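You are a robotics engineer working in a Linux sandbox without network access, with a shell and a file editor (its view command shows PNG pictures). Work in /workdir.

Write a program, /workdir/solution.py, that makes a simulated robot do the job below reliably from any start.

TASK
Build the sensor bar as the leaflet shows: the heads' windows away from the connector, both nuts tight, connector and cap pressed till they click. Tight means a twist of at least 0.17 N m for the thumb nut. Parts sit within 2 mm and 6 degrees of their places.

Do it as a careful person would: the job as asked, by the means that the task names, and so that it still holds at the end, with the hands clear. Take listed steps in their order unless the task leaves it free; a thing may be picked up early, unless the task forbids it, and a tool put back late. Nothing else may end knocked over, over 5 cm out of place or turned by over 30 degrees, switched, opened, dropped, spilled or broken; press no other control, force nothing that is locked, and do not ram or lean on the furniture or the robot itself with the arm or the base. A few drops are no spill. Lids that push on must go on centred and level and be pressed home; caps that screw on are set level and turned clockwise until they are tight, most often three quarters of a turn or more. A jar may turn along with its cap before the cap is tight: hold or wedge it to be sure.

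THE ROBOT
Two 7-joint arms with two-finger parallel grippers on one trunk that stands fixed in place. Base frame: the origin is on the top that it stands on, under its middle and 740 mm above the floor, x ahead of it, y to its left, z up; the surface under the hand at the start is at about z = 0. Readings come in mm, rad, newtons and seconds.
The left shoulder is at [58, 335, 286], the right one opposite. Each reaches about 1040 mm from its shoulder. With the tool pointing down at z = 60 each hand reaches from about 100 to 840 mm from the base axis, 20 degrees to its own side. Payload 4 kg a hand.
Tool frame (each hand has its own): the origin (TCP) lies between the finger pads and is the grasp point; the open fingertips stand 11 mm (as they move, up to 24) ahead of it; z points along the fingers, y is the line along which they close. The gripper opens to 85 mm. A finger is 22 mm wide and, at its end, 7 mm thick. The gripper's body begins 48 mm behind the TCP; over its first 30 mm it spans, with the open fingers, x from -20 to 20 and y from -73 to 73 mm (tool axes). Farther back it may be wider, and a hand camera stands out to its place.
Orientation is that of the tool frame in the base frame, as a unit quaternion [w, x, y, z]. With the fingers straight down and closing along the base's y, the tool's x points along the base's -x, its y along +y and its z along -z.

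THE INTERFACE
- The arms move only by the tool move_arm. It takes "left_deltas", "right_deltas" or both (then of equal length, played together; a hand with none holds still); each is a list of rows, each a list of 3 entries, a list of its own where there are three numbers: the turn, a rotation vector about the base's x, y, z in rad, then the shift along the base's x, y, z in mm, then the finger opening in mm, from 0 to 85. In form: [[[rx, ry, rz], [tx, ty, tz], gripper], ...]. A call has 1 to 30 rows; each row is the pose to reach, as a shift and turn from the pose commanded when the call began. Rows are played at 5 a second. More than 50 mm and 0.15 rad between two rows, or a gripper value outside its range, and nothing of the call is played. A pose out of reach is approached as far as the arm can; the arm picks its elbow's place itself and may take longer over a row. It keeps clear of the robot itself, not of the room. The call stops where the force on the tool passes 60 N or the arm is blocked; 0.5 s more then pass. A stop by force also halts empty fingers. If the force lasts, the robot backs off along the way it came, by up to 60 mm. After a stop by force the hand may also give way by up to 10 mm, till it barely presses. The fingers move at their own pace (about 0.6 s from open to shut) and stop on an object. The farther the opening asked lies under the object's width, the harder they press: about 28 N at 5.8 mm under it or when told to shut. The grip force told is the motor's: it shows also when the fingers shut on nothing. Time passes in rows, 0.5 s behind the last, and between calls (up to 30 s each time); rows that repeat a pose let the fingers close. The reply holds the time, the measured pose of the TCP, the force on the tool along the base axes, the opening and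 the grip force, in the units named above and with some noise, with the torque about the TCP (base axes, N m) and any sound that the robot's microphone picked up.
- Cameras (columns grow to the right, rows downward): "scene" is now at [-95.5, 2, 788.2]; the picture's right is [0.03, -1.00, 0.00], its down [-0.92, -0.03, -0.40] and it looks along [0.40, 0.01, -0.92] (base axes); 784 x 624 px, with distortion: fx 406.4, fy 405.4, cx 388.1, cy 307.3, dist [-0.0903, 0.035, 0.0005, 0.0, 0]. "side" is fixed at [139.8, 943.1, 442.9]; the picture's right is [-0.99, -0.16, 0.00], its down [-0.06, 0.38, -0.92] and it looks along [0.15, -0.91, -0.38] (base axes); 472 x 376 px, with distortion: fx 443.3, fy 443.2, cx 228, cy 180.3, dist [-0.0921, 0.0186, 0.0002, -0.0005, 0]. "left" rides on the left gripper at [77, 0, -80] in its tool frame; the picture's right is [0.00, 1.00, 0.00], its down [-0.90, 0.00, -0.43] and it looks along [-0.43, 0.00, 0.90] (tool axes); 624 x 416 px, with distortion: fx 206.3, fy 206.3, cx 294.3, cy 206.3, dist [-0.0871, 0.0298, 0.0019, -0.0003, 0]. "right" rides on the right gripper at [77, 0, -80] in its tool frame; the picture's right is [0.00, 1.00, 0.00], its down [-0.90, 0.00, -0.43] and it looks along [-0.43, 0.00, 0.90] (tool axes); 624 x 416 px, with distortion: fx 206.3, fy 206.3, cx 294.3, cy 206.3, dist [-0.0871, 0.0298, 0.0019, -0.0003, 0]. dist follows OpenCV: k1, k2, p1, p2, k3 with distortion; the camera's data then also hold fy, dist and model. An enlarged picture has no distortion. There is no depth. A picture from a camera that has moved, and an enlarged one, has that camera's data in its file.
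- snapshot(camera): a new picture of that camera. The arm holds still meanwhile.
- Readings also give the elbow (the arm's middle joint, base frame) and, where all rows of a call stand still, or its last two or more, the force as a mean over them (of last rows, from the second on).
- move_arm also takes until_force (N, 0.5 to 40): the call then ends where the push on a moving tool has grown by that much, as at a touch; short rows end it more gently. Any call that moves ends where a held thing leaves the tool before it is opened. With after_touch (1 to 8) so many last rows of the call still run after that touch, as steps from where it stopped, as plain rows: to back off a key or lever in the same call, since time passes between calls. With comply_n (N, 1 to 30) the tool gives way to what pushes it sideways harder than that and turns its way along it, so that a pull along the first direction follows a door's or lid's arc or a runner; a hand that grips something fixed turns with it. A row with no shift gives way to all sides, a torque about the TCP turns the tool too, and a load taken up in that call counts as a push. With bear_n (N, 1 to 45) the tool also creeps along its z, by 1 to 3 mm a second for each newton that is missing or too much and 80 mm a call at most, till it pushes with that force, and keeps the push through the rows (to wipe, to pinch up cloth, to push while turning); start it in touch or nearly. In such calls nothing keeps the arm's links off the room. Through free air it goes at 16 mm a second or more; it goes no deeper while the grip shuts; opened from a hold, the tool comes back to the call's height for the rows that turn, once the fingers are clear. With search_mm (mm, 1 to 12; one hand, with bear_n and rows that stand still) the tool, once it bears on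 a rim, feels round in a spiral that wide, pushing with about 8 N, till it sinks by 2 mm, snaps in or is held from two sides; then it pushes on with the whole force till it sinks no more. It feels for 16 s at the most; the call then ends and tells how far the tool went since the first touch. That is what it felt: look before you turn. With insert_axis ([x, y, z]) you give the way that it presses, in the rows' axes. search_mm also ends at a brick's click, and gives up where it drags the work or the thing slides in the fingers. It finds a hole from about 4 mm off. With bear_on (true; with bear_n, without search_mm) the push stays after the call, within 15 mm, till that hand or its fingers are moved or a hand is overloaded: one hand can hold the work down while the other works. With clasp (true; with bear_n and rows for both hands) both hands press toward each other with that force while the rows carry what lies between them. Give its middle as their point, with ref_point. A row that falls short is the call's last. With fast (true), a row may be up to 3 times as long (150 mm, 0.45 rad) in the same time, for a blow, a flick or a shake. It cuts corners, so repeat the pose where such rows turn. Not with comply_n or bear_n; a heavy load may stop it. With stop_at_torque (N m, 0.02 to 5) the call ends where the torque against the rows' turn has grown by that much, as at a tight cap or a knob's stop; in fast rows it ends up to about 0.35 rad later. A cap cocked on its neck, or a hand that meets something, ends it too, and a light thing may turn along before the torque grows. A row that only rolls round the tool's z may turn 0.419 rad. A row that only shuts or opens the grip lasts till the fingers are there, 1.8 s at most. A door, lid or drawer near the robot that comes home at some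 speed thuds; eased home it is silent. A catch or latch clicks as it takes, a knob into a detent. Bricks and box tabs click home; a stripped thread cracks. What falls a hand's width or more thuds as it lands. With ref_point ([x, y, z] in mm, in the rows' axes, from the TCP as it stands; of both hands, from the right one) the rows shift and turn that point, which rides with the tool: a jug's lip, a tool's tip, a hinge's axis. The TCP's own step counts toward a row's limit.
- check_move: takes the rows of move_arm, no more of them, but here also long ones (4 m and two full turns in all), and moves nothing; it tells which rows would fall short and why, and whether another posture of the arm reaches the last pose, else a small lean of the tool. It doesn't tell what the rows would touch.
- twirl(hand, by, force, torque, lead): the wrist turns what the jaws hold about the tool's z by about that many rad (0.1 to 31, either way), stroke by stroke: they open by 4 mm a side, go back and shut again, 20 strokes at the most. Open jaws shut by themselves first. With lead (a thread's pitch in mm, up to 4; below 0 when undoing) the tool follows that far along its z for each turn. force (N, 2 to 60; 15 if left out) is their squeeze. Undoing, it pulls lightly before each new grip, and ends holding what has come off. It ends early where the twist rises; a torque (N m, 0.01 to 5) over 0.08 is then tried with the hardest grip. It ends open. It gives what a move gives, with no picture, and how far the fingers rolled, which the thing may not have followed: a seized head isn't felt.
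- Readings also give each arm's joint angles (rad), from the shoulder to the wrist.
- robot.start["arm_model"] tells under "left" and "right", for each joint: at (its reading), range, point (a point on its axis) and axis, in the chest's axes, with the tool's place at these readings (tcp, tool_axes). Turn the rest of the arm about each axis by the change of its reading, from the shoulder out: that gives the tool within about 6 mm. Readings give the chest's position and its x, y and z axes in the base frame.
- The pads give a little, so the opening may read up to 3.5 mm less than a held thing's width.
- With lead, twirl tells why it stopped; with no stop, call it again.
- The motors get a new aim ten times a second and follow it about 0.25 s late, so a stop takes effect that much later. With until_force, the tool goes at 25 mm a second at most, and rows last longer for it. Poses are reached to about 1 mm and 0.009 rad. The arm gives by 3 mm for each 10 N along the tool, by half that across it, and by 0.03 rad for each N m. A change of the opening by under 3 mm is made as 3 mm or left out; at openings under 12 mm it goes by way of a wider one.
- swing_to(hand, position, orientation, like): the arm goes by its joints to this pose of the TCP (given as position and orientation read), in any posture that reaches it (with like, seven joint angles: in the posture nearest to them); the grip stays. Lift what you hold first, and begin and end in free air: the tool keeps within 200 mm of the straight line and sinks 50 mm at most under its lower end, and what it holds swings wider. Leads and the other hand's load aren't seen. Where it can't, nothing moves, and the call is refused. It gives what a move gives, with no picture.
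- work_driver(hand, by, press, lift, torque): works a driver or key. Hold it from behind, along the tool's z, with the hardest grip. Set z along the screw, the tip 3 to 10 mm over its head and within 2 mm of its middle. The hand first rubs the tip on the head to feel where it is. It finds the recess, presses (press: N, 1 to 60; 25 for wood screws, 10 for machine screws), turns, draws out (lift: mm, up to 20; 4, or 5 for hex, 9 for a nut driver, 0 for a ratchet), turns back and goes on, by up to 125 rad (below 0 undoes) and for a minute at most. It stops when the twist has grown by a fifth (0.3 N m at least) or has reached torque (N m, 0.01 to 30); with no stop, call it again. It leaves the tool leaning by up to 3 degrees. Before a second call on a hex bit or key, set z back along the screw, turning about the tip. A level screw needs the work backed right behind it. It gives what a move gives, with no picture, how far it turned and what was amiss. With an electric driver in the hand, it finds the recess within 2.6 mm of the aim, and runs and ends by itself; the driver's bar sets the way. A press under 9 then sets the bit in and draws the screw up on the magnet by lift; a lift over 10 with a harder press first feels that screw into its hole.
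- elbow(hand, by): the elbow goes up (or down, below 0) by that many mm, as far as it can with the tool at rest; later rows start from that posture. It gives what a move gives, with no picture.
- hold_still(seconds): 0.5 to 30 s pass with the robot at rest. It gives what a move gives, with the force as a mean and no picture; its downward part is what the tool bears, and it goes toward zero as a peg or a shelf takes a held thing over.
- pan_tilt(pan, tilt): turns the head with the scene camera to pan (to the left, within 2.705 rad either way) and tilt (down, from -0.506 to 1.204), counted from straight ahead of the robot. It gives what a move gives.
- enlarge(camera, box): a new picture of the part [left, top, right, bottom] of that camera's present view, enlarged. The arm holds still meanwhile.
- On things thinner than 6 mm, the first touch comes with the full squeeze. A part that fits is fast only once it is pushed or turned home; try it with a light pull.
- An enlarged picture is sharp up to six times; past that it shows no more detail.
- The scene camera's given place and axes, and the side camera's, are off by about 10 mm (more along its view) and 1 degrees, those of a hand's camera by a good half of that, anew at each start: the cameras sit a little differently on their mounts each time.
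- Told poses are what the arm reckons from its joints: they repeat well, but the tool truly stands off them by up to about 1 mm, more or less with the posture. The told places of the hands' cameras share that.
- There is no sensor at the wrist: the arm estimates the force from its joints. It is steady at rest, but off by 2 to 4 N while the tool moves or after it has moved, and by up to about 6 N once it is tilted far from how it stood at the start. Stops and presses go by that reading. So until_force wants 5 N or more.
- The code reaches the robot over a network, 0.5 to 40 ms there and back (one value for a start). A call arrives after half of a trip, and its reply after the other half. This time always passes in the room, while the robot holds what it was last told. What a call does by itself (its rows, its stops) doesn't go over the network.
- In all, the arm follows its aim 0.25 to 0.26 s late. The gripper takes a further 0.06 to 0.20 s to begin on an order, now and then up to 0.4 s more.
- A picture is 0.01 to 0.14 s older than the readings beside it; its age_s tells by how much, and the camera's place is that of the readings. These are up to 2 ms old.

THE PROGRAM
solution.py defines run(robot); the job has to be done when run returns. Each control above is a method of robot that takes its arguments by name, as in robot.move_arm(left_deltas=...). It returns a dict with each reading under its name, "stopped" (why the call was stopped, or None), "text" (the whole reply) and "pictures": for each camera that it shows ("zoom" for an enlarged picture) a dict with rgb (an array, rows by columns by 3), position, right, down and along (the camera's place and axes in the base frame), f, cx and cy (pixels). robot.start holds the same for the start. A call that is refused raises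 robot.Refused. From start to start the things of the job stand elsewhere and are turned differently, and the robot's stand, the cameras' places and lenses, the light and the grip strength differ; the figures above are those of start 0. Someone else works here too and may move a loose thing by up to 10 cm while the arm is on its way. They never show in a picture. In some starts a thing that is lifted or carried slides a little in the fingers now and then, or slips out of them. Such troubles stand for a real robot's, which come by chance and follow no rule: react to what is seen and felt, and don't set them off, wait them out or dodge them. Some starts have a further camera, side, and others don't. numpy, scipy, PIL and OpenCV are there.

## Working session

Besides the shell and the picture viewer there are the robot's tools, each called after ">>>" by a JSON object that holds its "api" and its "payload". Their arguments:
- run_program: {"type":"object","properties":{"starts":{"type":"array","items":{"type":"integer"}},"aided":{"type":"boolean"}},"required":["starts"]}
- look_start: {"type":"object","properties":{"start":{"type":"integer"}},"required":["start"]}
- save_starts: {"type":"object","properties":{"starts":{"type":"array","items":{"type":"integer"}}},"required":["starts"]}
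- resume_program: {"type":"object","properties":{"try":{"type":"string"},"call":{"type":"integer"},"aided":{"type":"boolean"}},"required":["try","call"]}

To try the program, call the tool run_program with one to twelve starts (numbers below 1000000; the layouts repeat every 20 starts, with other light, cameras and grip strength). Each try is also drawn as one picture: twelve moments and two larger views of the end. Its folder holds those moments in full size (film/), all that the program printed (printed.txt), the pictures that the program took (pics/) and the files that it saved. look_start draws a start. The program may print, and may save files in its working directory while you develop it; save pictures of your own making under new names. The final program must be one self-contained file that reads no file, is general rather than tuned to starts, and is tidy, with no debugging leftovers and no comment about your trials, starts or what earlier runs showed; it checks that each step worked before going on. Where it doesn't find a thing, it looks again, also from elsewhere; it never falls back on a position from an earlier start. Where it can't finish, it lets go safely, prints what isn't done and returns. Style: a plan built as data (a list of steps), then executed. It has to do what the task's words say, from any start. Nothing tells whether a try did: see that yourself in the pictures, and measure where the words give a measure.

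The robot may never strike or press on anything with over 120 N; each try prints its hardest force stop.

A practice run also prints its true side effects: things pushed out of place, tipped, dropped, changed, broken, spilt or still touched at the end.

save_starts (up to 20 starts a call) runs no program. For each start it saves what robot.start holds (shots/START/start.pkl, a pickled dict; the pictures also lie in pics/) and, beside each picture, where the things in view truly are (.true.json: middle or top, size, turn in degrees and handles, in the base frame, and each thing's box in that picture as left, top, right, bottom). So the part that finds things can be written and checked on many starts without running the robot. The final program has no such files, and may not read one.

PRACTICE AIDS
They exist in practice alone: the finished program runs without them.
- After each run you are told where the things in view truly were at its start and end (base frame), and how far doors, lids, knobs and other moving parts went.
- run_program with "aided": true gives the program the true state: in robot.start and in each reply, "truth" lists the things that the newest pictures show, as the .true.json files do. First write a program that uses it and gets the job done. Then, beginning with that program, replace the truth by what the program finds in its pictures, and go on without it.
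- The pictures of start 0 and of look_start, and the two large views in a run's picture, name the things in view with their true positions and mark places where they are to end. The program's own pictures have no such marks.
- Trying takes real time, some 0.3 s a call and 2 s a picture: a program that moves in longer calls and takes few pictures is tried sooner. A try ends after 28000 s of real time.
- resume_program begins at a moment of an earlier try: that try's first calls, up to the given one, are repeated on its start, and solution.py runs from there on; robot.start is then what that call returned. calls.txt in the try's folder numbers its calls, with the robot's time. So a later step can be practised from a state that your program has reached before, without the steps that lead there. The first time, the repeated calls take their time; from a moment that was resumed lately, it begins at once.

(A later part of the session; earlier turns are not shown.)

```bash
cd /workdir; cat src/c_vision.py src/d_kinds.py
```

```text
# ---------------------------------------------------------------- vision

class View:
    """An undistorted picture with its camera's pose, and bodies that block the sight."""

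    def __init__(self, picture, mount_error, gains=1):
        axes = np.stack([picture[name] for name in ("right", "down", "along")], 1)
        self.told = frame(picture["position"], Rotation.from_matrix(axes).as_matrix())
        self.pose = self.told @ mount_error
        self.f, self.middle = picture["f"], np.array([picture["cx"], picture["cy"]])
        self.rgb = np.float32(picture["rgb"] * gains)
        self.blinds = []

    def behind(self, solids):
        """This view with more bodies in the way."""
        view = copy.copy(self)
        view.blinds = self.blinds + list(solids)
        return view

    def project(self, points):
        local = (points - self.pose[:3, 3]) @ self.pose[:3, :3]
        return self.middle + self.f * local[..., :2] / np.maximum(local[..., 2:], 1)

    def shows(self, points, border=3):
        pixels = self.project(points)
        size = np.array(self.rgb.shape[1::-1])
        seen = ((pixels > border) & (pixels < size - 1 - border)).all(-1)
        for solid in self.blinds:
            if seen.any() and self.overlaps(solid, pixels[seen]):
                seen[seen] = ~solid.hides(self.pose[:3, 3], points[seen], 1.0)
        return seen

    def overlaps(self, solid, pixels):
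        outline = self.project(solid.points)
        return ((outline.min(0) < pixels.max(0) + 10) & (outline.max(0) > pixels.min(0) - 10)).all()

    def scale(self, points):
        """Pixels per mm at these points."""
        return self.f / np.maximum((points - self.pose[:3, 3]) @ self.pose[:3, 2], 1)

    def sample(self, pixels, blur=0):
        image = cv2.GaussianBlur(self.rgb, (0, 0), blur) if blur > 0.4 else self.rgb
        return cv2.remap(image, pixels.astype(np.float32), None, cv2.INTER_LINEAR,
                         borderMode=cv2.BORDER_REPLICATE)

    def flat(self, plane, half, grain):
        """The picture laid on a plane: its colours, and where they are valid."""
        a, b = np.meshgrid(*(np.arange(-int(h / grain), int(h / grain) + 1) * grain for h in half))
        points = carry(plane, np.stack([a, b, 0 * a], -1))
        coarse = points[1::3, 1::3]
        valid = np.uint8(self.shows(coarse.reshape(-1, 3), 5)).reshape(coarse.shape[:2])
        valid = cv2.resize(valid, a.shape[::-1], interpolation=cv2.INTER_NEAREST)
        return self.sample(self.project(points), 0.4 * grain * self.scale(plane[:3, 3])), valid


def edges(shape, pose, eye, spacing, fine=False):
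    """Points on the lines that an eye sees of a shape, their tangents and shades.

    Seen from the eye, a line has its inside to the left of its tangent.
    """
    eye = carry(inv(pose), eye)
    lines = shape.marks + [(line, ANY) for line, normals in shape.creases
                           if fine and (normals @ unit(eye - line[0]) > 0.1).all()]
    for solid in shape.solids:
        if solid.shade is not None:
            rays = solid.points - eye
            back = -unit(rays.mean(0))
            across = unit(np.cross(back, np.eye(3)[np.argmin(abs(back))]))
            flat = rays @ np.c_[across, np.cross(back, across)] / -(rays @ back)[:, None]
            lines.append((solid.points[ConvexHull(flat).vertices], solid.shade))
    found = []
    for line, shade in lines:
        sides = np.diff(line if len(line) == 2 else np.r_[line, line[:1]], axis=0)
        ends = np.cumsum(norm(sides, axis=1))
        count = max(2 * min(len(sides), 4), int(ends[-1] / spacing))
        along = (np.arange(count) + 0.5) * ends[-1] / count
        side = np.searchsorted(ends, along)
        tangents = unit(sides[side])
        points = line[side] + sides[side] - tangents * (ends[side] - along)[:, None]
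        found.append(np.c_[points, tangents, np.tile(shade, (count, 1))])
    found = np.concatenate(found)
    for solid in shape.solids:
        alike = solid.shade is not None and solid.shade.any() and (found[:, 6:] == solid.shade).all(1)
        ends = found[:, :3] + (found[:, :3] - eye) * np.reshape(alike, (-1, 1))
        found = found[~solid.hides(eye, ends, -0.15)]
    return carry(pose, found[:, :3]), found[:, 3:6] @ pose[:3, :3].T, found[:, 6:]


def support(agreement, length, shape):
    """What edges of this length say for a shape: like their agreement, but more edges say more."""
    return 0.3 + (agreement - 0.3) * length / shape.girth


def measure(shape, pose, view, reach):
    """Looks for a shape's edges within `reach` of where the pose puts them.

    Gives the edge points, how a shift of each moves its edge, the edges' offsets
    (mm), how clear they are (0 to 1), and the length of edge that each stands for.
    """
    spacing = np.clip(8 / view.scale(pose[:3, 3]), shape.girth / 700, shape.girth / 220)
    points, tangents, shades = edges(shape, pose, view.pose[:3, 3], spacing, view.scale(pose[:3, 3]) > 1.7)
    seen = view.shows(points)
    points, tangents, shades = points[seen], tangents[seen], shades[seen]
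    if len(points) == 0:
        return points, points, *np.zeros((3, 0))
    pixels, scale = view.project(points), view.scale(points)
    strokes = (view.project(points + 0.1 * tangents) - pixels) / 0.1
    along, length = unit(strokes), spacing * norm(strokes, axis=1) / scale
    outward = np.c_[-along[:, 1], along[:, 0]]
    pitch = np.maximum(reach * scale, 3) / 12
    steps = np.arange(-16, 17)
    comb = pixels[:, None] + outward[:, None] * (pitch[:, None] * steps)[..., None]
    profile = np.mean([view.sample(comb + along[:, None] * side) for side in (-1.5, 0, 1.5)], 0)
    width = max(1.0, 0.9 / np.median(pitch))
    fall = -2.5 * width * gaussian_filter1d(profile, width, axis=1, order=1, mode="nearest")
    contrast = np.where(shades.any(1)[:, None], (fall * shades[:, None]).sum(2), norm(fall, axis=2))
    left, mid, right = contrast[:, :-2], contrast[:, 1:-1], contrast[:, 2:]
    merit = np.where((mid >= left) & (mid > right), mid, 0) * np.exp(-(steps[1:-1] / 11) ** 2)
    best = np.arange(len(points)), merit.argmax(1)
    left, mid, right = left[best], mid[best], right[best]
    place = steps[1:-1][best[1]] + 0.5 * (right - left) / np.maximum(2 * mid - left - right, 1e-6)
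    clear = np.where(merit[best] > 0, mid ** 2 / (mid ** 2 + 12 ** 2), 0)
    slant = ((pixels - view.middle) * outward).sum(1) / view.f
    pull = np.c_[outward, -slant] @ view.pose[:3, :3].T
    return points, pull, np.where(clear > 0, place * pitch / scale, 0), clear, length


@dataclass
class Fit:
    pose: np.ndarray
    score: float            # the share of the visible edges that the pictures bear out
    support: float          # the measure for comparing poses


SCORE, SUPPORT = operator.attrgetter("score"), operator.attrgetter("support")


def fit(shape, guess, views, slack, reach=3.0, axes=np.eye(3)):
    """The pose near `guess` that lays a shape's edges on those in the pictures.

    slack: how unsure the guess is, in three shifts and three turns about `axes`.
    """
    basis = np.kron(np.eye(2), axes) * np.asarray(slack, float)
    state = np.zeros(6)
    grain = min(1 / view.scale(guess[:3, 3]) for view in views)
    least = max(0.4, 2 * grain)
    for span in np.geomspace(max(reach, least), least, 6):
        pose = nudge(guess, basis @ state)
        points, pull, offset, clear, length = map(np.concatenate, zip(
            *(measure(shape, pose, view, span) for view in views)))
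        if len(points) < 12:
            return Fit(guess, 0.0, 0.0)
        slope = np.c_[pull, np.cross(points - pose[:3, 3], pull)] @ basis
        trust = 30 * len(views) / len(points) / max(0.06, 0.3 * grain) ** 2
        step = np.zeros(6)
        for _ in range(5):
            miss = offset - slope @ step
            weight = trust * clear / (1 + (miss / (0.35 * span)) ** 2) ** 2
            step = np.linalg.solve(slope.T * weight @ slope + np.eye(6),
                                   slope.T * weight @ offset - state)
        state += step
    score = np.average(clear * (abs(offset - slope @ step) < max(0.35, grain)), weights=length)
    return Fit(nudge(guess, basis @ state), score, support(score, length.sum() / len(views) ** 0.5, shape))


def match(shape, poses, view, plane, half, grain, keep=1):
    """Slides a shape, in each of these poses, over a plane by up to `half` either way.

    Gives the best places as (support, pose).
    """
    eye = carry(inv(plane), view.pose[:3, 3])
    spacing = max(shape.girth / 60, grain)

    def cast(points):
        rays = carry(inv(plane), points) - eye
        return (eye - rays * eye[2] / rays[:, 2:])[:, :2] / grain

    stencils = []
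    for pose in poses:
        points, tangents, shades = edges(shape, pose, view.pose[:3, 3], spacing, grain < 1)
        along = (cast(points + 0.1 * tangents) - cast(points)) @ (1, 1j)
        inward = np.round(np.angle(along * 1j) / (15 * DEG)).astype(int) % 24
        stencils.append((np.round(cast(points)).astype(int), inward, shades))
    rim = max(abs(places).max() for places, _, _ in stencils) + 1
    steps = (np.array(half) / grain).astype(int)
    image, valid = view.flat(plane, (steps + rim + 0.5) * grain, grain)
    image = cv2.GaussianBlur(image, (0, 0), 0.8)
    rise = (cv2.Sobel(image, -1, 1, 0) + 1j * cv2.Sobel(image, -1, 0, 1)) * valid[..., None] / 3

    @functools.cache
    def slopes(shade):
        if any(shade):
            slope = rise @ np.float32(shade)
            return slope / np.sqrt(abs(slope) ** 2 + 10 ** 2)
        return (rise ** 2).sum(2) / ((abs(rise) ** 2).sum(2) + 10 ** 2)

    @functools.cache
    def response(shade, inward):
        angle = inward * 15 * DEG * (1 if any(shade) else 2)
        return np.float32((slopes(shade) * np.exp(-1j * angle)).real)

    wide, high = 2 * steps + 1
    scores = np.zeros((len(poses), high, wide), np.float32)
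    for score, (places, inward, shades) in zip(scores, stencils):
        for (a, b), way, shade in zip((places + rim).tolist(), inward.tolist(), shades.tolist()):
            score += response(tuple(shade), way)[b:b + high, a:a + wide]
        score[:] = support(score / len(places), len(places) * spacing, shape)
    best = scores.max(0)
    rows, columns = np.nonzero(best == maximum_filter(best, size=int(10 / grain) | 1))
    found = []
    for index in np.argsort(-best[rows, columns])[:keep]:
        b, a = rows[index], columns[index]
        slide = plane[:3, :2] @ ((a, b) - steps) * grain
        found.append((float(best[b, a]), frame(slide) @ poses[scores[:, b, a].argmax()]))
    return found



# ---------------------------------------------------------------- kinds of things

UPRIGHT, UPSIDE_DOWN = np.eye(4), turn(x=np.pi)
ON_SIDE, ON_END = turn(x=np.pi / 2), turn(y=np.pi / 2)
ROUND = [(UPRIGHT, 0), (ON_SIDE, 180), (inv(ON_SIDE), 180), (UPSIDE_DOWN, 0)]
BOXY = [(rest, 360) for rest in (UPRIGHT, UPSIDE_DOWN, ON_SIDE, inv(ON_SIDE), ON_END, inv(ON_END))]
LEANING = [(turn(x=roll * DEG) @ turn(y=pitch * DEG), 360) for roll, pitch in
           ((0, 5), (0, -5), (0, 11), (0, -11), (0, 18), (0, -18), (22, 0), (-22, 0))]
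LYING = (3, 3, 0.5, 0.003, 0.003, 0.1)      # how unsure the pose of a thing on a level is


@dataclass
class Kind:
    """What a thing looks like, how it may lie, and how it is taken."""
    shape: Shape
    rests: list             # ways to lie, each with the turn in degrees that repeats it
    level: float = 0        # the height that it is laid out at
    hold: tuple = None      # the fingertips' height on it, and its width there
    tipping: tuple = None   # the same for standing it up
    offsets: tuple = (0, 4, -4, 7, -7)      # how far off its middle the fingers may sit
    hue: float = None

    def __post_init__(self):
        self.size = np.ptp(self.shape.points, axis=0).max()
        self.middle = (self.shape.points.min(0) + self.shape.points.max(0)) / 2
        self.repeat = self.rests[0][1]
        self.long = bool(self.size > 100)

    def lying(self, rest):
        """A resting pose with the middle over the origin and the lowest point on it."""
        x, y, _ = carry(rest, self.middle)
        return shift(-x, -y, -carry(rest, self.shape.points)[:, 2].min()) @ rest

    def poses(self, rest, grain):
        step = min(15, 4 * grain / self.size / DEG)
        return [turn(z=yaw * DEG) @ self.lying(rest[0]) for yaw in np.arange(0, max(rest[1], 1), step)]


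def lens_kind(shade, hue):
    return Kind(lens_shape(shade), ROUND, hold=(9.1, 13), tipping=(-3.3, 16), hue=hue)


KINDS = {
    "baffle": Kind(BAFFLE, [(UPRIGHT, 180)] + LEANING[::2], hold=(4, 40), offsets=(0, 12, -12, 24, -24)),
    "board": Kind(BOARD, [(UPRIGHT, 360)] + LEANING, 12, hold=(2.6, 26), offsets=(0, 12, -12)),
    "cover": Kind(COVER, [(UPRIGHT, 180)] + LEANING[::2], 12, hold=(1, 40), offsets=(0, 12, -12)),
    "tray": Kind(TRAY, [(UPRIGHT, 360)]),
    "head": Kind(HEAD, BOXY, 19, hold=(4.5, 13), tipping=(-1, 13)),
    "red lens": lens_kind(RED, 0),
    "green lens": lens_kind(GREEN, 143),
    "yellow lens": lens_kind(YELLOW, 53),
    "purple lens": lens_kind(PURPLE, 261),
    "nut": Kind(NUT, ROUND, hold=(2, 24), tipping=(0.6, 24), offsets=(0,), hue=39),
    "cap": Kind(CAP, ROUND, hold=(2, 17), tipping=(0.6, 17), hue=25),
    "connector": Kind(CONNECTOR, ROUND, hold=(14.2, 12), tipping=(14.7, 12)),
}


@dataclass(eq=False)
class Thing:
    """A loose thing, where it was last seen, and the tool poses that have failed on it."""
    name: str
    pose: np.ndarray
    failed: list = field(default_factory=list)

    @property
    def kind(self):
        return KINDS[self.name]

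    @property
    def shape(self):
        return self.kind.shape.moved(self.pose)

    @property
    def middle(self):
        return carry(self.pose, self.kind.middle)

    @property
    def level(self):
        return self.shape.points[:, 2].min()

    @property
    def upright(self):
        return self.pose[2, 2] > 0.7


def has_hue(colours, hue):
    hsv = cv2.cvtColor(colours / 255, cv2.COLOR_RGB2HSV)
    return (hsv[..., 1] > 0.3) & (abs((hsv[..., 0] - hue + 180) % 360 - 180) < 8)


def coloured(kind, pose, view):
    """Whether the picture has the thing's own colour inside its outline."""
    points = edges(kind.shape, pose, view.pose[:3, 3], 2)[0]
    points = 0.7 * points + 0.3 * carry(pose, kind.middle)
    points = points[view.shows(points)]
    return len(points) > 0 and has_hue(view.sample(view.project(points)[None]), kind.hue).mean() > 0.5


def spot(kind, view, place, half, level, rests, keep):
    """Rough poses of a kind of thing at this level, within `half` of a place, with scores."""
    if kind.hue is not None and has_hue(view.rgb[::2, ::2], kind.hue).sum() < 10:
        return []
    grain = 3.0 if kind.long else 1.5 if max(half) > 20 else 0.7
    floor = shift(place[0], place[1], level)
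    plane = floor @ shift(z=kind.middle[2])
    found = []
    for rest in rests:
        poses = [floor @ pose for pose in kind.poses(rest, grain)]
        found += match(kind.shape, poses, view, plane, half, grain, keep)
    return [(score, pose) for score, pose in found
            if score > 0.3 and view.shows(carry(pose, [kind.middle]))[0]
            and (kind.hue is None or coloured(kind, pose, view))]


def refine(thing, views, reach=4):
    """The fit of a thing as it is thought to lie or, if that is clearly better, tilted or raised."""
    plain = fit(thing.kind.shape, thing.pose, views, LYING, reach)
    free = fit(thing.kind.shape, plain.pose, views, (4, 4, 4, 0.12, 0.12, 0.1), reach + 2 * thing.kind.long)
    lifted = np.array([replace(thing, pose=found.pose).shape.points[:, 2] for found in (plain, free)])
    lifted = lifted[1] - lifted[0]
    possible = -1.5 < replace(thing, pose=free.pose).level - thing.level < 5 and 2 < abs(lifted).max() < 15
    return free if possible and free.score > 0.45 and free.support > 1.15 * plain.support else plain


def confirm(kind, rough, views, count=1):
    """The best few fits among rough poses, each for a thing of its own."""
    fits = []
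    for score, pose in sorted(rough, key=lambda item: -item[0])[:4 * count + 4]:
        seeing = [view for view in views if view.shows(carry(pose, kind.shape.points)).mean() > 0.3]
        if seeing:
            found = fit(kind.shape, pose, seeing, (3, 3, 0.5, 0, 0, 0.1), 5 if kind.long else 2.5)
            found.pose[2, 3] = pose[2, 3]
            found.support = (score + found.support) / 2 + 0.03 * (pose[2, 2] > 0.7)
            fits.append(found)
    best = []
    for found in sorted(fits, key=SUPPORT, reverse=True):
        middle = carry(found.pose, kind.middle)
        if found.support > 0.42 and all(norm(middle - carry(other.pose, kind.middle)) > 12 for other in best):
            best.append(found)
    return best[:count]
```

```bash
cd /workdir; cat src/e_arm.py src/f_room.py src/g_bench.py
```

```text
# ---------------------------------------------------------------- arms

DOWN = turn(y=np.pi)
LOOK = 25.5 * DEG
CAMERA = frame((77, 0, -80), [[0, -np.cos(LOOK), -np.sin(LOOK)], [1, 0, 0],
                              [0, -np.sin(LOOK), np.cos(LOOK)]])
WRIST = 309.5           # from the wrist's bend to the TCP
FINGER = 11             # half a finger's width
OPEN = 85
GIVE = 0.3              # how far the arm gives for each newton along the fingers


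def fingertip(opening):
    """How far the fingertips stand ahead of the TCP at this opening."""
    return 0.97 * np.sqrt(57.15 ** 2 - (opening / 2 - 4.9) ** 2) - 30.95


def hand_solids(opening):
    """Fingers, links and palm in the tool's frame."""
    tip, gap = fingertip(opening), opening / 2
    solids = [slab(76, 86, -150, -58)]
    for side in (-1, 1):
        finger = [(FINGER, gap, tip), (FINGER, gap + 7, tip), (FINGER, gap + 14, tip - 9),
                  (FINGER, gap + 14, tip - 40), (FINGER, gap, tip - 40)]
        links = [(14, gap, tip - 38), (14, gap + 32, tip - 41), (20, 73, -62), (20, 4, -75),
                 (20, gap, tip - 50)]
        solids += [Solid([(x * half, side * y, z) for half, y, z in corners for x in (-1, 1)])
                   for corners in (finger, links)]
    return solids


@functools.lru_cache(64)
def hand_points(opening):
    """Points on the hand's skin in the tool's frame, and the room that each needs."""
    tip, gap = fingertip(opening), opening / 2
    fingers = [(x, side * (gap + y), tip - back) for side in (-1, 1) for x in np.linspace(-11, 11, 5)
               for y, back in ((0, 0), (3.5, 0), (7, 0), (0, 9), (13, 9), (0, 22), (13, 22), (13, 36))]
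    links = [(x, side * y, z) for side in (-1, 1) for x in (-15, 0, 15)
             for y, z in ((gap + 16, tip - 40), (gap + 31, tip - 43), (72, -60))]
    body = [circle(45, z, corners=10) for z in (-75, -120, -170, -220)]
    boxes = [oblong(34, 30, z, 86)[::2] for z in (-75, -112)] + [
        oblong(26, 40, z, -50)[::2] for z in (-72, -120)] + [oblong(30, 90, -155, 58)[::2]]
    rest = np.concatenate([links] + body + boxes)
    return np.r_[fingers, rest], np.r_[np.full(len(fingers), 0.6), np.full(len(rest), 5.0)]


def skin(shape):
    """Points on the box around a shape."""
    low, high = shape.points.min(0), shape.points.max(0)
    return np.array(list(itertools.product(*(
        np.linspace(a, b, int((b - a) / 25) + 2) for a, b in zip(low, high)))))


def above(point, yaw, lean=0):
    """The tool at a point, pointing down, its camera toward yaw + 180 degrees and raised by lean."""
    return frame(point) @ turn(z=yaw) @ DOWN @ turn(y=lean)


class Arm:
    """One arm with its hand and camera."""

    def __init__(self, robot, side):
        self.robot, self.side = robot, side
        self.outward = 1 if side == "left" else -1
        model = robot.start["arm_model"][side]
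        chest = frame(robot.start["chest position"], np.transpose(robot.start["chest axes"]))
        self.zero = np.array(model["at"])
        self.limits = np.array(model["range"]) + (0.1, -0.1)
        self.limits[3] = 0.3, model["range"][3][1] - 0.05
        self.pivots = carry(chest, model["point"])
        self.hinges = unit(np.array(model["axis"]) @ chest[:3, :3].T)
        self.end = chest @ frame(model["tcp"], np.transpose(model["tool_axes"]))
        self.foot = self.pivots[0] * (1, 1, 0)
        self.mount_error = np.eye(4)
        self.bar = None             # the bar's pose by this arm's reckoning
        self.gains = 1              # the camera's colour balance
        self.load = None            # the thing in the fingers, with its pose in the tool's frame
        self.held = 0               # the opening that the load was taken with
        self.bias = np.zeros(3)     # from the told TCP to where the camera's data put it
        self.order = OPEN           # the opening that was last asked for
        self.read(robot.start)
        self.aim = self.pose        # the pose that was last asked for

    # kinematics

    def chain(self, joints):
        """The joints' places and axes, and the tool's pose, at these angles."""
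        axes, place = np.eye(3), np.zeros(3)
        pivots, hinges = np.empty((7, 3)), np.empty((7, 3))
        for i, angle in enumerate(joints - self.zero):
            pivots[i], hinges[i] = axes @ self.pivots[i] + place, axes @ self.hinges[i]
            axes = axes @ rotation(self.hinges[i] * angle)
            place = pivots[i] - axes @ self.pivots[i]
        return pivots, hinges, frame(place, axes) @ self.end

    def solve(self, pose, seed):
        """Joint angles near the seed, with its elbow roll, that reach a pose; or None."""
        joints, free = np.array(seed, float), [0, 1, 3, 4, 5, 6]
        for _ in range(25):
            pivots, hinges, tool = self.chain(joints)
            miss = between(tool, pose) * (1, 1, 1, 300, 300, 300)
            if norm(miss) < 0.2:
                inside = (joints > self.limits[:, 0]) & (joints < self.limits[:, 1])
                return joints if inside.all() and abs(joints[5]) > 0.2 else None
            slope = np.c_[np.cross(hinges, tool[:3, 3] - pivots), 300 * hinges][free]
            step = np.linalg.solve(slope @ slope.T + 25 * np.eye(6), slope @ miss)
            joints[free] += step / max(1, 1.5 * abs(step[:5]).max())
            joints = (joints + np.pi) % (2 * np.pi) - np.pi
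        return None

    def postures(self, pose):
        """Elbow-up joint angles that reach a pose."""
        reach = carry(pose, (0, 0, -WRIST)) - self.foot - (0, 0, 286)
        if not 238 < norm(reach) < 728:
            return
        bend = np.arccos((reach @ reach - 421 ** 2 - 314 ** 2) / (2 * 421 * 314))
        lean = np.arccos(reach[2] / norm(reach)) - np.arcsin(314 * np.sin(bend) / norm(reach))
        swing = -self.outward * np.arctan2(reach[1], reach[0])
        for roll in (0, -0.5, 0.5, -1, 1):
            joints = self.solve(pose, [swing + roll / 2, lean, roll, bend, 0, 1, 0])
            if joints is not None:
                yield joints

    def effort(self, joints):
        """How far a posture is from the present one, and from a plain one."""
        return norm((joints - self.joints) * (1, 1, 1, 1, 1, 1, 0.3)) + abs(joints[2])

    def links(self, joints):
        """Balls along the arm from the shoulder to the wrist, as x, y, z, radius."""
        pivots, _, tool = self.chain(joints)
        corners = [pivots[1], pivots[3], pivots[5], carry(tool, (0, 0, -200))]
        line = np.concatenate([np.linspace(a, b, n, endpoint=False)
                               for a, b, n in zip(corners, corners[1:], (8, 7, 3))])
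        return np.c_[line, np.r_[75, 68, np.full(5, 58), 62, 65, np.full(6, 52), 58, 50, 48]], tool

    def outline(self):
        """Points on the hand and its load in the tool's frame, and the room that each needs."""
        points, room = hand_points(self.opening)
        if self.load:
            load = skin(self.load.shape)
            points, room = np.r_[points, load], np.r_[room, np.full(len(load), 2.0)]
        return points, room

    # motion

    def read(self, reply):
        w, x, y, z = reply[self.side + "_orientation"]
        self.pose = frame(self.bias + reply[self.side + "_position"],
                          Rotation.from_quat([x, y, z, w]).as_matrix())
        self.joints = np.array(reply[self.side + "_joint angles"])
        self.opening = reply[self.side + "_opening"]
        self.squeeze = reply[self.side + "_grasp_force"]
        self.force = np.array(reply[self.side + "_force"])
        self.stopped, self.text = reply["stopped"], reply["text"]

    def feel_load(self):
        if self.load and self.opening < self.held - 4:
            raise Trouble(f"the {self.load.name} has slipped out of the fingers")

    def play(self, steps, **how):
        """Plays steps from the aim; tells whether they ran to their end."""
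        rows = [[list(step[3:]), list(step[:3]), float(self.order)] for step in steps]
        self.read(self.robot.move_arm(**{self.side + "_deltas": rows}, **how))
        last = steps[-1]
        if self.stopped and "row's line" in self.stopped and norm(last[:3]) > 0:
            last = last * (between(self.aim, self.pose)[:3] @ last[:3]) / (last[:3] @ last[:3])
        self.aim = nudge(self.aim, last)
        miss = between(self.aim, self.pose)
        if norm(miss[:3]) > 3 or norm(miss[3:]) > 0.03:
            self.aim = self.pose
        elif not how:
            self.aim = nudge(self.aim, 0.3 * miss)
        self.feel_load()
        return not self.stopped

    def slide(self, pose, pace=30, **how):
        """Moves straight to a pose, `pace` mm a row; tells whether it got there."""
        step = between(self.aim, pose)
        count = int(np.clip(np.ceil(norm(step[:3]) / pace), 1, 28))
        count = max(count, int(np.ceil(norm(step[3:]) / 0.12)))
        steps = [step * (i + 1) / count for i in range(count)]
        return self.play(steps + [step], **how) and apart(self.pose, pose) < 4

    def go(self, pose, pace=30, **how):
        if not self.slide(pose, pace, **how):
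            raise Trouble(f"the {self.side} hand stopped short: {self.stopped}")

    def bear(self, force, **how):
        """Presses along the fingers with this force, then eases off; gives what the robot told."""
        self.play([np.zeros(6)] * 2, bear_n=force, **how)
        told = self.text
        self.aim = self.pose @ shift(z=GIVE * force)
        self.slide(self.pose)
        return told

    def grip(self, opening):
        self.order = opening
        self.play([np.zeros(6)] * 2)

    def swing(self, joints):
        pose = self.chain(joints)[2]
        x, y, z, w = Rotation.from_matrix(pose[:3, :3]).as_quat()
        try:
            self.read(self.robot.swing_to(hand=self.side, position=list(pose[:3, 3]),
                                          orientation=[w, x, y, z], like=list(joints)))
        except self.robot.Refused as why:
            raise NoWay(f"the {self.side} arm can't swing there: {why}") from None
        self.aim = self.pose
        self.feel_load()
        if self.stopped:
            raise Trouble(f"the {self.side} arm was stopped: {self.stopped}")

    # pictures

    def look(self, points):
        """An enlarged picture of these points."""
        box = box_around(self.robot.start["pictures"][self.side],
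                         self.pose @ CAMERA @ self.mount_error, points)
        view = View(self.robot.enlarge(camera=self.side, box=box)["pictures"]["zoom"],
                    self.mount_error, self.gains)
        view.tool = view.told @ inv(CAMERA)
        change = 0.5 * (view.tool[:3, 3] - self.pose[:3, 3])
        self.bias = self.bias + change
        self.pose, self.aim = frame(change) @ self.pose, frame(change) @ self.aim
        view.blinds = [solid.moved(view.tool) for solid in hand_solids(self.opening)]
        return view


def box_around(lens, camera, points):
    """The part of a camera's plain picture that shows these points."""
    size = np.array(lens["rgb"].shape[1::-1])
    local = carry(inv(camera), points)
    flat = np.clip(local[:, :2] / np.maximum(local[:, 2:], 1), -1.7, 1.7)
    square = np.minimum((flat ** 2).sum(1, keepdims=True), 3.5)
    k1, k2 = lens.get("dist", (0, 0))[:2]
    pixels = flat * (1 + k1 * square + k2 * square ** 2) * lens["f"] + (lens["cx"], lens["cy"])
    low = np.clip(pixels.min(0) - 4, 0, size - 40)
    high = np.clip(pixels.max(0) + 4, low + 10, size)
    grow = np.maximum(size / 7 - (high - low), 0) / 2
    return [int(edge) for edge in np.r_[np.maximum(low - grow, 0), np.minimum(high + grow, size)]]


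# ---------------------------------------------------------------- room to move

def balls(start, end, radius):
    count = int(norm(np.subtract(end, start)) / 30) + 2
    return np.c_[np.linspace(start, end, count), np.full(count, radius)]


MAST = np.r_[balls((0, 0, 0), (0, 0, 140), 46), balls((10, 0, 130), (50, 0, 130), 32),
             balls((0, 0, 150), (-200, 0, 760), 40), balls((-110, 0, 810), (-110, 0, 830), 110)]
PARTITION = 740         # nothing of the robot goes farther ahead than this

# Ways to bow a path: not at all, outward, inward, and round the arm's foot either way.
BOWS = np.array([(0, 0, 0, 0, 0, 0, 0), (0, 0.2, 0, -0.45, 0, 0.25, 0), (0, -0.2, 0, 0.4, 0, -0.2, 0),
                 (0.25, 0, 0, 0, 0, 0, 0), (-0.25, 0, 0, 0, 0, 0, 0)])


class Room:
    """What one arm has to keep clear of: the bench, things on it, and the robot."""

    def __init__(self, arm, other, others_joints, solids):
        self.arm, self.solids = arm, solids
        self.bounds = np.array([[s.points.min(0), s.points.max(0)] for s in solids]).reshape(-1, 2, 3)
        links, tool = other.links(others_joints)
        hand = balls(tool[:3, 3], carry(tool, (0, 0, -200)), 95)
        self.others = np.r_[MAST, balls(other.foot, other.foot + (0, 0, 240), 50), links, hand]
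        self.column = balls(arm.foot, arm.foot + (0, 0, 240), 50)

    def gap(self, points, room):
        """How much the tightest of these points has to spare."""
        spare = np.minimum(points[:, 2], PARTITION - points[:, 0])
        near = ((self.bounds[:, 0] < points.max(0) + 15) & (self.bounds[:, 1] > points.min(0) - 15))
        for index in np.nonzero(near.all(1))[0]:
            spare = np.minimum(spare, self.solids[index].distance(points))
        return (spare - room).min()

    def spare(self, joints, hand, air=0):
        """The room to spare in a posture; `air` is kept on top between hand and things."""
        links, tool = self.arm.links(joints)
        points = carry(tool, hand[0])
        dots = np.c_[points[::2], np.zeros(len(points[::2]))]

        def apart_from(mine, theirs):
            return (norm(mine[:, None, :3] - theirs[:, :3], axis=2) - mine[:, 3:] - theirs[:, 3]).min()

        robot = min(apart_from(np.r_[links[2:], dots], self.others),
                    apart_from(np.r_[links[13:], dots], np.r_[self.column, links[:4]]))
        return min(robot - 8, self.gap(points, hand[1] + air), self.gap(links[:, :3], links[:, 3] + 15))

    def route(self, start, goal, hand):
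        """Postures that lead from start to goal with room to spare all the way; or None."""
        floor = min(0, self.spare(start, hand, 12) - 1, self.spare(goal, hand, 12) - 1)
        detours = sorted(itertools.product((0, -0.15, -0.3, -0.5, -0.8), (0, -0.25, 0.25, -0.5, 0.5, -0.9)),
                         key=norm)
        for lean, bend in detours:
            aside = np.array([0, lean, 0, bend, 0, -lean - bend, 0])
            stops = [start + (goal - start) * share + aside for share in (0.15, 0.85)]
            stops = [np.clip(stop, *self.arm.limits.T) for stop in stops] if aside.any() else []
            stops = [start] + stops + [goal]
            if all(self.spare(joints, hand, 12) > floor for a, b in zip(stops, stops[1:])
                   for joints in np.linspace(a, b, int(norm(b - a) / 0.07) + 2)[1:]):
                return [hop for a, b in zip(stops, stops[1:]) for hop in self.hops(a, b)]
< truncated lines 305-369 >
...:6] * (0.02, 0.02, 0.02, 10, 10, 10)]

    best = least_squares(misses, np.zeros(9), loss="soft_l1", f_scale=0.4)
    return *unpack(best.x), np.sqrt(np.mean(best.fun[:-6] ** 2))


def jig_turned(jig, yaw, z=0):
    return jig @ shift(15, 0, z) @ turn(z=yaw * DEG) @ shift(-15)


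def solve_mount(views, jig):
    """A camera's mount error and the jig's pose, from several views of the jig."""
    poses = [jig_turned(jig, yaw, z) for yaw in (-3, -1.5, 0, 1.5, 3) for z in range(-30, 31, 5)]
    rough = [match(JIG, poses, view, jig @ shift(15, 0, 15), (44, 44), 2)[0][1] for view in views]
    for reach in (5, 2):
        fits = [fit(JIG, pose, [view], (5, 5, 5, 0.03, 0.03, 0.03), reach) for pose, view in zip(rough, views)]
        good = [(view, found.pose) for view, found in zip(views, fits) if found.score > 0.55]
        if len(good) < 4:
            raise Trouble("the jig isn't seen well enough")
        mount, jig, miss = hand_eye(*zip(*good), jig)
        for view in views:
            view.pose = view.told @ mount
        jig = max((jig, jig_turned(jig, 180)), key=lambda pose: fit(JIG, pose, views, LYING, 1).score)
        rough = [jig] * len(views)
    if miss > 1:
        raise Trouble("the views of the jig disagree")
    return mount, jig


def area(place, half, low=0, high=1):
    return slab(2 * half[0], 2 * half[1], low, high, x=place[0], y=place[1]).points


def around(shape, margin):
    """The corners of a box with this margin around a shape."""
    low, high = shape.points.min(0), shape.points.max(0)
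    return area((low + high) / 2, (high - low) / 2 + margin, low[2], high[2] + margin / 2)


# Views of the jig for a hand's camera: the place along the bar, height, yaw and lean.
CALIBRATION = [(15, 150, 0, 0), (-25, 170, 90, 0), (95, 130, 0, 0), (15, 170, 0, 25),
               (-65, 130, 0, 0), (55, 170, -90, 0)]
# How far from upright a camera looks at a thing, with the tool's lean: the best first.
FACING = [[(30, 0)], [(30, -20), (25, 20)], [(40, -35), (12, 35)], [(50, -45), (-25, 55)]]


class Bench:
    """The robot at its bench, with what it knows of the things there."""

    def __init__(self, robot):
        self.robot = robot
        self.arms = [Arm(robot, "left"), Arm(robot, "right")]
        self.parked = set()
        self.leaflet = [slab(300, 2000, 0, 270, x=720)]     # anywhere at the back, till it is seen
        self.racks = []
        self.bar = None             # the bar's pose
        self.done = []              # the steps whose parts are in place
        self.things = []            # all that is loose, the last handled first

    def built(self, but=None):
        """The jig with all that is in place, in the bar's frame."""
        return sum((step.shape for step in self.done if step is not but), JIG)

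    def solids(self, but=None):
        built = [] if self.bar is None else self.built().moved(self.bar).solids
        return self.leaflet + self.racks + built + [
            solid for thing in self.things if thing is not but for solid in thing.shape.solids]

    # getting about

    def other(self, arm):
        return self.arms[1 - self.arms.index(arm)]

    def room(self, arm, but=None):
        """The room that an arm has while the other one is parked."""
        other = self.other(arm)
        return Room(arm, other, rest_posture(other), self.solids(but))

    def follow(self, arm, goals):
        """Takes the arm to the first of these postures that it has a free way to."""
        other, hand = self.other(arm), arm.outline()
        room = Room(arm, other, other.joints, self.solids())
        for index, goal in enumerate(goals):
            route = goal is not None and room.spare(goal, hand) > 0 and room.route(arm.joints, goal, hand)
            if route:
                for joints in route:
                    arm.swing(joints)
                return index
        raise NoWay(f"the {arm.side} arm finds no free way")

    def park(self, arm):
        if arm not in self.parked:
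            self.follow(arm, [rest_posture(arm)])
            self.parked.add(arm)

    def enter(self, arm, goals):
        """Parks the other arm, then goes to one of these postures; tells to which."""
        self.park(self.other(arm))
        self.parked.discard(arm)
        return self.follow(arm, goals)

    def travel(self, arm, poses):
        """Takes the tool to whichever of these poses is the easiest to reach."""
        goals = [joints for pose in poses for joints in itertools.islice(arm.postures(pose), 2)]
        self.enter(arm, sorted(goals, key=arm.effort))

    def convey(self, arm, goals):
        """Carries the load low over the bench to over one of these postures; tells to which."""
        room, hand, air = self.room(arm), arm.outline(), 12 + 0.05 * arm.load.kind.size
        ways = []
        for bow, (index, goal) in itertools.product(BOWS, enumerate(goals)):
            stops = room.skim(arm.joints, goal, bow, hand, air)
            if stops:
                heights = [arm.chain(joints)[2][2, 3] for joints in stops]
                ways.append((max(heights) + 5 * len(stops), heights[0], stops[1:], index))
                if max(heights) < 125:
                    break
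        if ways:
            _, height, stops, index = min(ways, key=operator.itemgetter(0))
            arm.go(shift(z=height - arm.pose[2, 3]) @ arm.aim, 15)
            for joints in stops:
                arm.swing(joints)
            return index
        arm.go(room.lowest(arm.aim, hand, 50), 15)
        return self.follow(arm, [arm.solve(room.lowest(arm.chain(goal)[2], hand, 50), goal) for goal in goals])

    def nearest_arms(self, place):
        return sorted(self.arms, key=lambda arm: abs(norm(place[:2] - arm.foot[:2]) - 440)
                      + 120 * (arm in self.parked))

    def face(self, place, distance, side=0):
        """Brings a hand's camera to look at a place aslant, from a side where nothing hides it."""
        solids = [solid for solid in self.solids() if solid.distance(place[None])[0] > 12]
        for angles, arm in itertools.product(FACING, self.nearest_arms(place)):
            poses = []
            for yaw, (slant, lean) in itertools.product(np.arange(0, 360, 45) + 20 * side, angles):
                eye = place + carry(turn(z=yaw * DEG) @ turn(y=-slant * DEG), (0, 0, distance))
                if not any(solid.hides(eye, place[None], 8)[0] for solid in solids):
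                    poses.append(above(eye, yaw * DEG, lean * DEG) @ frame(-CAMERA[:3, 3]))
            with contextlib.suppress(NoWay):
                self.travel(arm, poses)
                return arm
        raise Trouble("no camera gets there")

    # the first look round

    def find_jig(self):
        """Finds the jig and the leaflet, roughly, with the head's camera."""
        for arm in self.arms:
            self.park(arm)
        for pan in (0, 0.3, -0.3, 0.6, -0.6):
            self.robot.pan_tilt(pan=pan, tilt=1.16)
            lens = self.robot.snapshot(camera="scene")["pictures"]["scene"]
            box = box_around(lens, View(lens, np.eye(4)).told, area((425, 425 * pan), (275, 550), 0, 270))
            view = View(self.robot.enlarge(camera="scene", box=box)["pictures"]["zoom"], np.eye(4))
            poses = [jig_turned(shift(315), yaw) for yaw in range(-180, 180, 5)]
            jig = max((fit(JIG, pose, [view], (9, 9, 9, 0.02, 0.02, 0.05), 8) for _, pose in
                       match(JIG, poses, view, shift(330, 0, 15), (200, 550), 4, keep=3)), key=SCORE)
            leaflet = max((fit(LEAFLET, shift(x, jig.pose[1, 3] + y) @ turn(z=-90 * DEG), [view],
                               (60, 60, 5, 0.01, 0.01, 0.2), 60)
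                           for x in (470, 540) for y in range(-300, 301, 50)), key=SCORE)
            if jig.score > 0.6 and leaflet.score > 0.55:
                self.bar, self.sheet = flattened(jig.pose), flattened(leaflet.pose)
                self.leaflet = LEAFLET.moved(shift(-10) @ self.sheet).solids
                return
        raise Trouble("the jig and the leaflet aren't found")

    def calibrate(self, arm, rise):
        """Measures how a hand's camera sits, and its colour cast, on the jig."""
        views, arm.gains, arm.mount_error = [], 1, np.eye(4)
        for along, height, yaw, lean in CALIBRATION:
            with contextlib.suppress(NoWay):
                self.travel(arm, [above(carry(self.bar, (along, 0, height + rise)),
                                        heading(self.bar) + (yaw + 90) * DEG, lean * DEG)])
                views.append(arm.look(carry(self.bar, area((15, 0), (165, 65), 0, 20))))
        arm.mount_error, arm.bar = solve_mount(views, self.bar)
        self.bar = arm.bar
        arm.gains = MAT / np.median([np.median(view.rgb.reshape(-1, 3), 0) for view in views], 0)

    def sweep(self, arm, aside=0):
        """Views from above of this arm's half of the bench, each with the place it looks at."""
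        views = []
        for x, y in ((200, 150), (460, 150), (460, 450), (200, 450)):
            place = np.array([x + aside, self.bar[1, 3] + (y + aside) * arm.outward])
            with contextlib.suppress(NoWay):
                self.travel(arm, [above((*place, 350), (yaw + aside) * DEG) for yaw in (0, 180)])
                views.append((arm.look(area(place, (170, 200))), place))
        return views

    def survey(self):
        """Finds the jig, gets to know the hands' cameras, and finds all that is laid out."""
        self.find_jig()
        views = []
        for arm in self.arms:
            persist(functools.partial(self.calibrate, arm), (0, 25, 50))
            views += self.sweep(arm)
        found = fit(LEAFLET, self.sheet, [view for view, _ in views], (20, 20, 1, 0.005, 0.005, 0.1), 40)
        if found.score > 0.6:
            self.leaflet = LEAFLET.moved(found.pose).solids
        for name, kind in KINDS.items():
            count = max(1, sum(step.name == name for step in PLAN))
            rests = kind.rests if kind.rests is ROUND else kind.rests[:1]
            for thing in self.search(name, views, (190, 280), [kind.level], rests, count):
                self.things.append(thing)
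                if kind.long and kind.level:
                    self.racks += RACK.moved(thing.pose @ shift(kind.middle[0])).solids

    # keeping track

    def search(self, name, views, half, levels, rests, count=1, but=None):
        """The likeliest things of a kind in these pictures, of those that aren't known yet."""
        kind, solids = KINDS[name], self.solids(but)
        views = [(view.behind(solids), place) for view, place in views]
        rough = [item for (view, place), level in itertools.product(views, levels)
                 for item in spot(kind, view, place, half, level, rests, count + 1)]
        return [Thing(name, found.pose) for found in confirm(kind, rough, [view for view, _ in views], count)]

    def levels_near(self, name, place, half):
        """The heights that a thing may have come to lie at, near a place."""
        levels = {0} | {step.seat[2, 3] for step in PLAN
                        if step.name == name and apart(self.bar, frame(place)) < half + 140}
        for solid in self.solids():
            top = solid.points[:, 2].max()
            if solid.distance(np.array([[*place[:2], top]]))[0] < half and np.ptp(solid.points[:, :2], axis=0).max() > 60:
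                levels.add(round(top))
        return [level for level in sorted(levels) if level < 60 and level - 1 not in levels]

    def bears_out(self, thing, pose, view):
        found = fit(thing.kind.shape, pose, [view.behind(self.solids(thing))], LYING, 4)
        return found.score > 0.35 and found.support > 0.45

    def update(self, thing, view, anew=False):
        """Finds a thing in a view, where it was or nearby; tells whether it is there."""
        if not anew and self.bears_out(thing, thing.pose, view):
            return True
        kind, place = thing.kind, thing.middle
        searches = [((9, 9), [thing.level], kind.rests[:1] if kind.long else kind.rests),
                    ((130, 130), self.levels_near(thing.name, place, 130), kind.rests)]
        for search in searches:
            for found in self.search(thing.name, [(view, place)], *search, but=thing):
                if self.bears_out(thing, found.pose, view):
                    thing.pose = found.pose
                    return True
        return anew and self.bears_out(thing, thing.pose, view)

    def examine(self, thing, side):
        """Looks at a thing and its neighbours; tells whether it is there."""
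        arm = self.face(thing.middle, 280 if thing.kind.long else 210, side)
        wide = arm.look(around(thing.shape, 130))
        for other in sorted(self.things, key=lambda other: -other.kind.size):
            points = other.shape.points
            near = min(solid.distance(points).min() for solid in thing.shape.solids) < 110
            if other is not thing and near and wide.behind(self.solids(other)).shows(points).mean() > 0.4:
                self.update(other, wide)
        self.update(thing, wide)
        close = arm.look(around(thing.shape, 14))
        if not self.update(thing, close, anew=True):
            return False
        found = refine(thing, [close.behind(self.solids(thing))])
        if angle_between(found.pose, thing.pose) > 2 * DEG or apart(found.pose, thing.pose) > 2:
            thing.pose = found.pose
        return True

    def seek(self, name, place, side):
        """What might be a thing that has gone: first round a place, then all over the bench."""
        kind = KINDS[name]
        if place is not None:
            arm = self.face(np.r_[place[:2], 20], 300, side)
            views = [(arm.look(area(place, (170, 170))), place)]
            yield from self.search(name, views, (170, 170), self.levels_near(name, place, 170), kind.rests, 2)
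        views = [view for arm in self.arms for view in self.sweep(arm, (0, 30, -30)[side % 3])]
        yield from self.search(name, views, (190, 280), {0, kind.level}, kind.rests, 3)
        yield from self.search(name, views, (190, 280), self.levels_near(name, self.bar[:3, 3], 1000),
                               kind.rests, 2)

    def locate(self, name):
        """A thing of this kind, freshly seen from close by."""
        known, place = [thing for thing in self.things if thing.name == name], None
        if len(known) >= sum(step.name == name and step not in self.done for step in PLAN):
            place = known[0].middle
            if any(self.examine(known[0], side + len(known[0].failed)) for side in range(2)):
                return known[0]
            self.things.remove(known[0])
        for side in range(2):
            for thing in self.seek(name, place, side):
                if self.examine(thing, side):
                    self.things.insert(0, thing)
                    return thing
        raise Trouble(f"no {name} is found")
```

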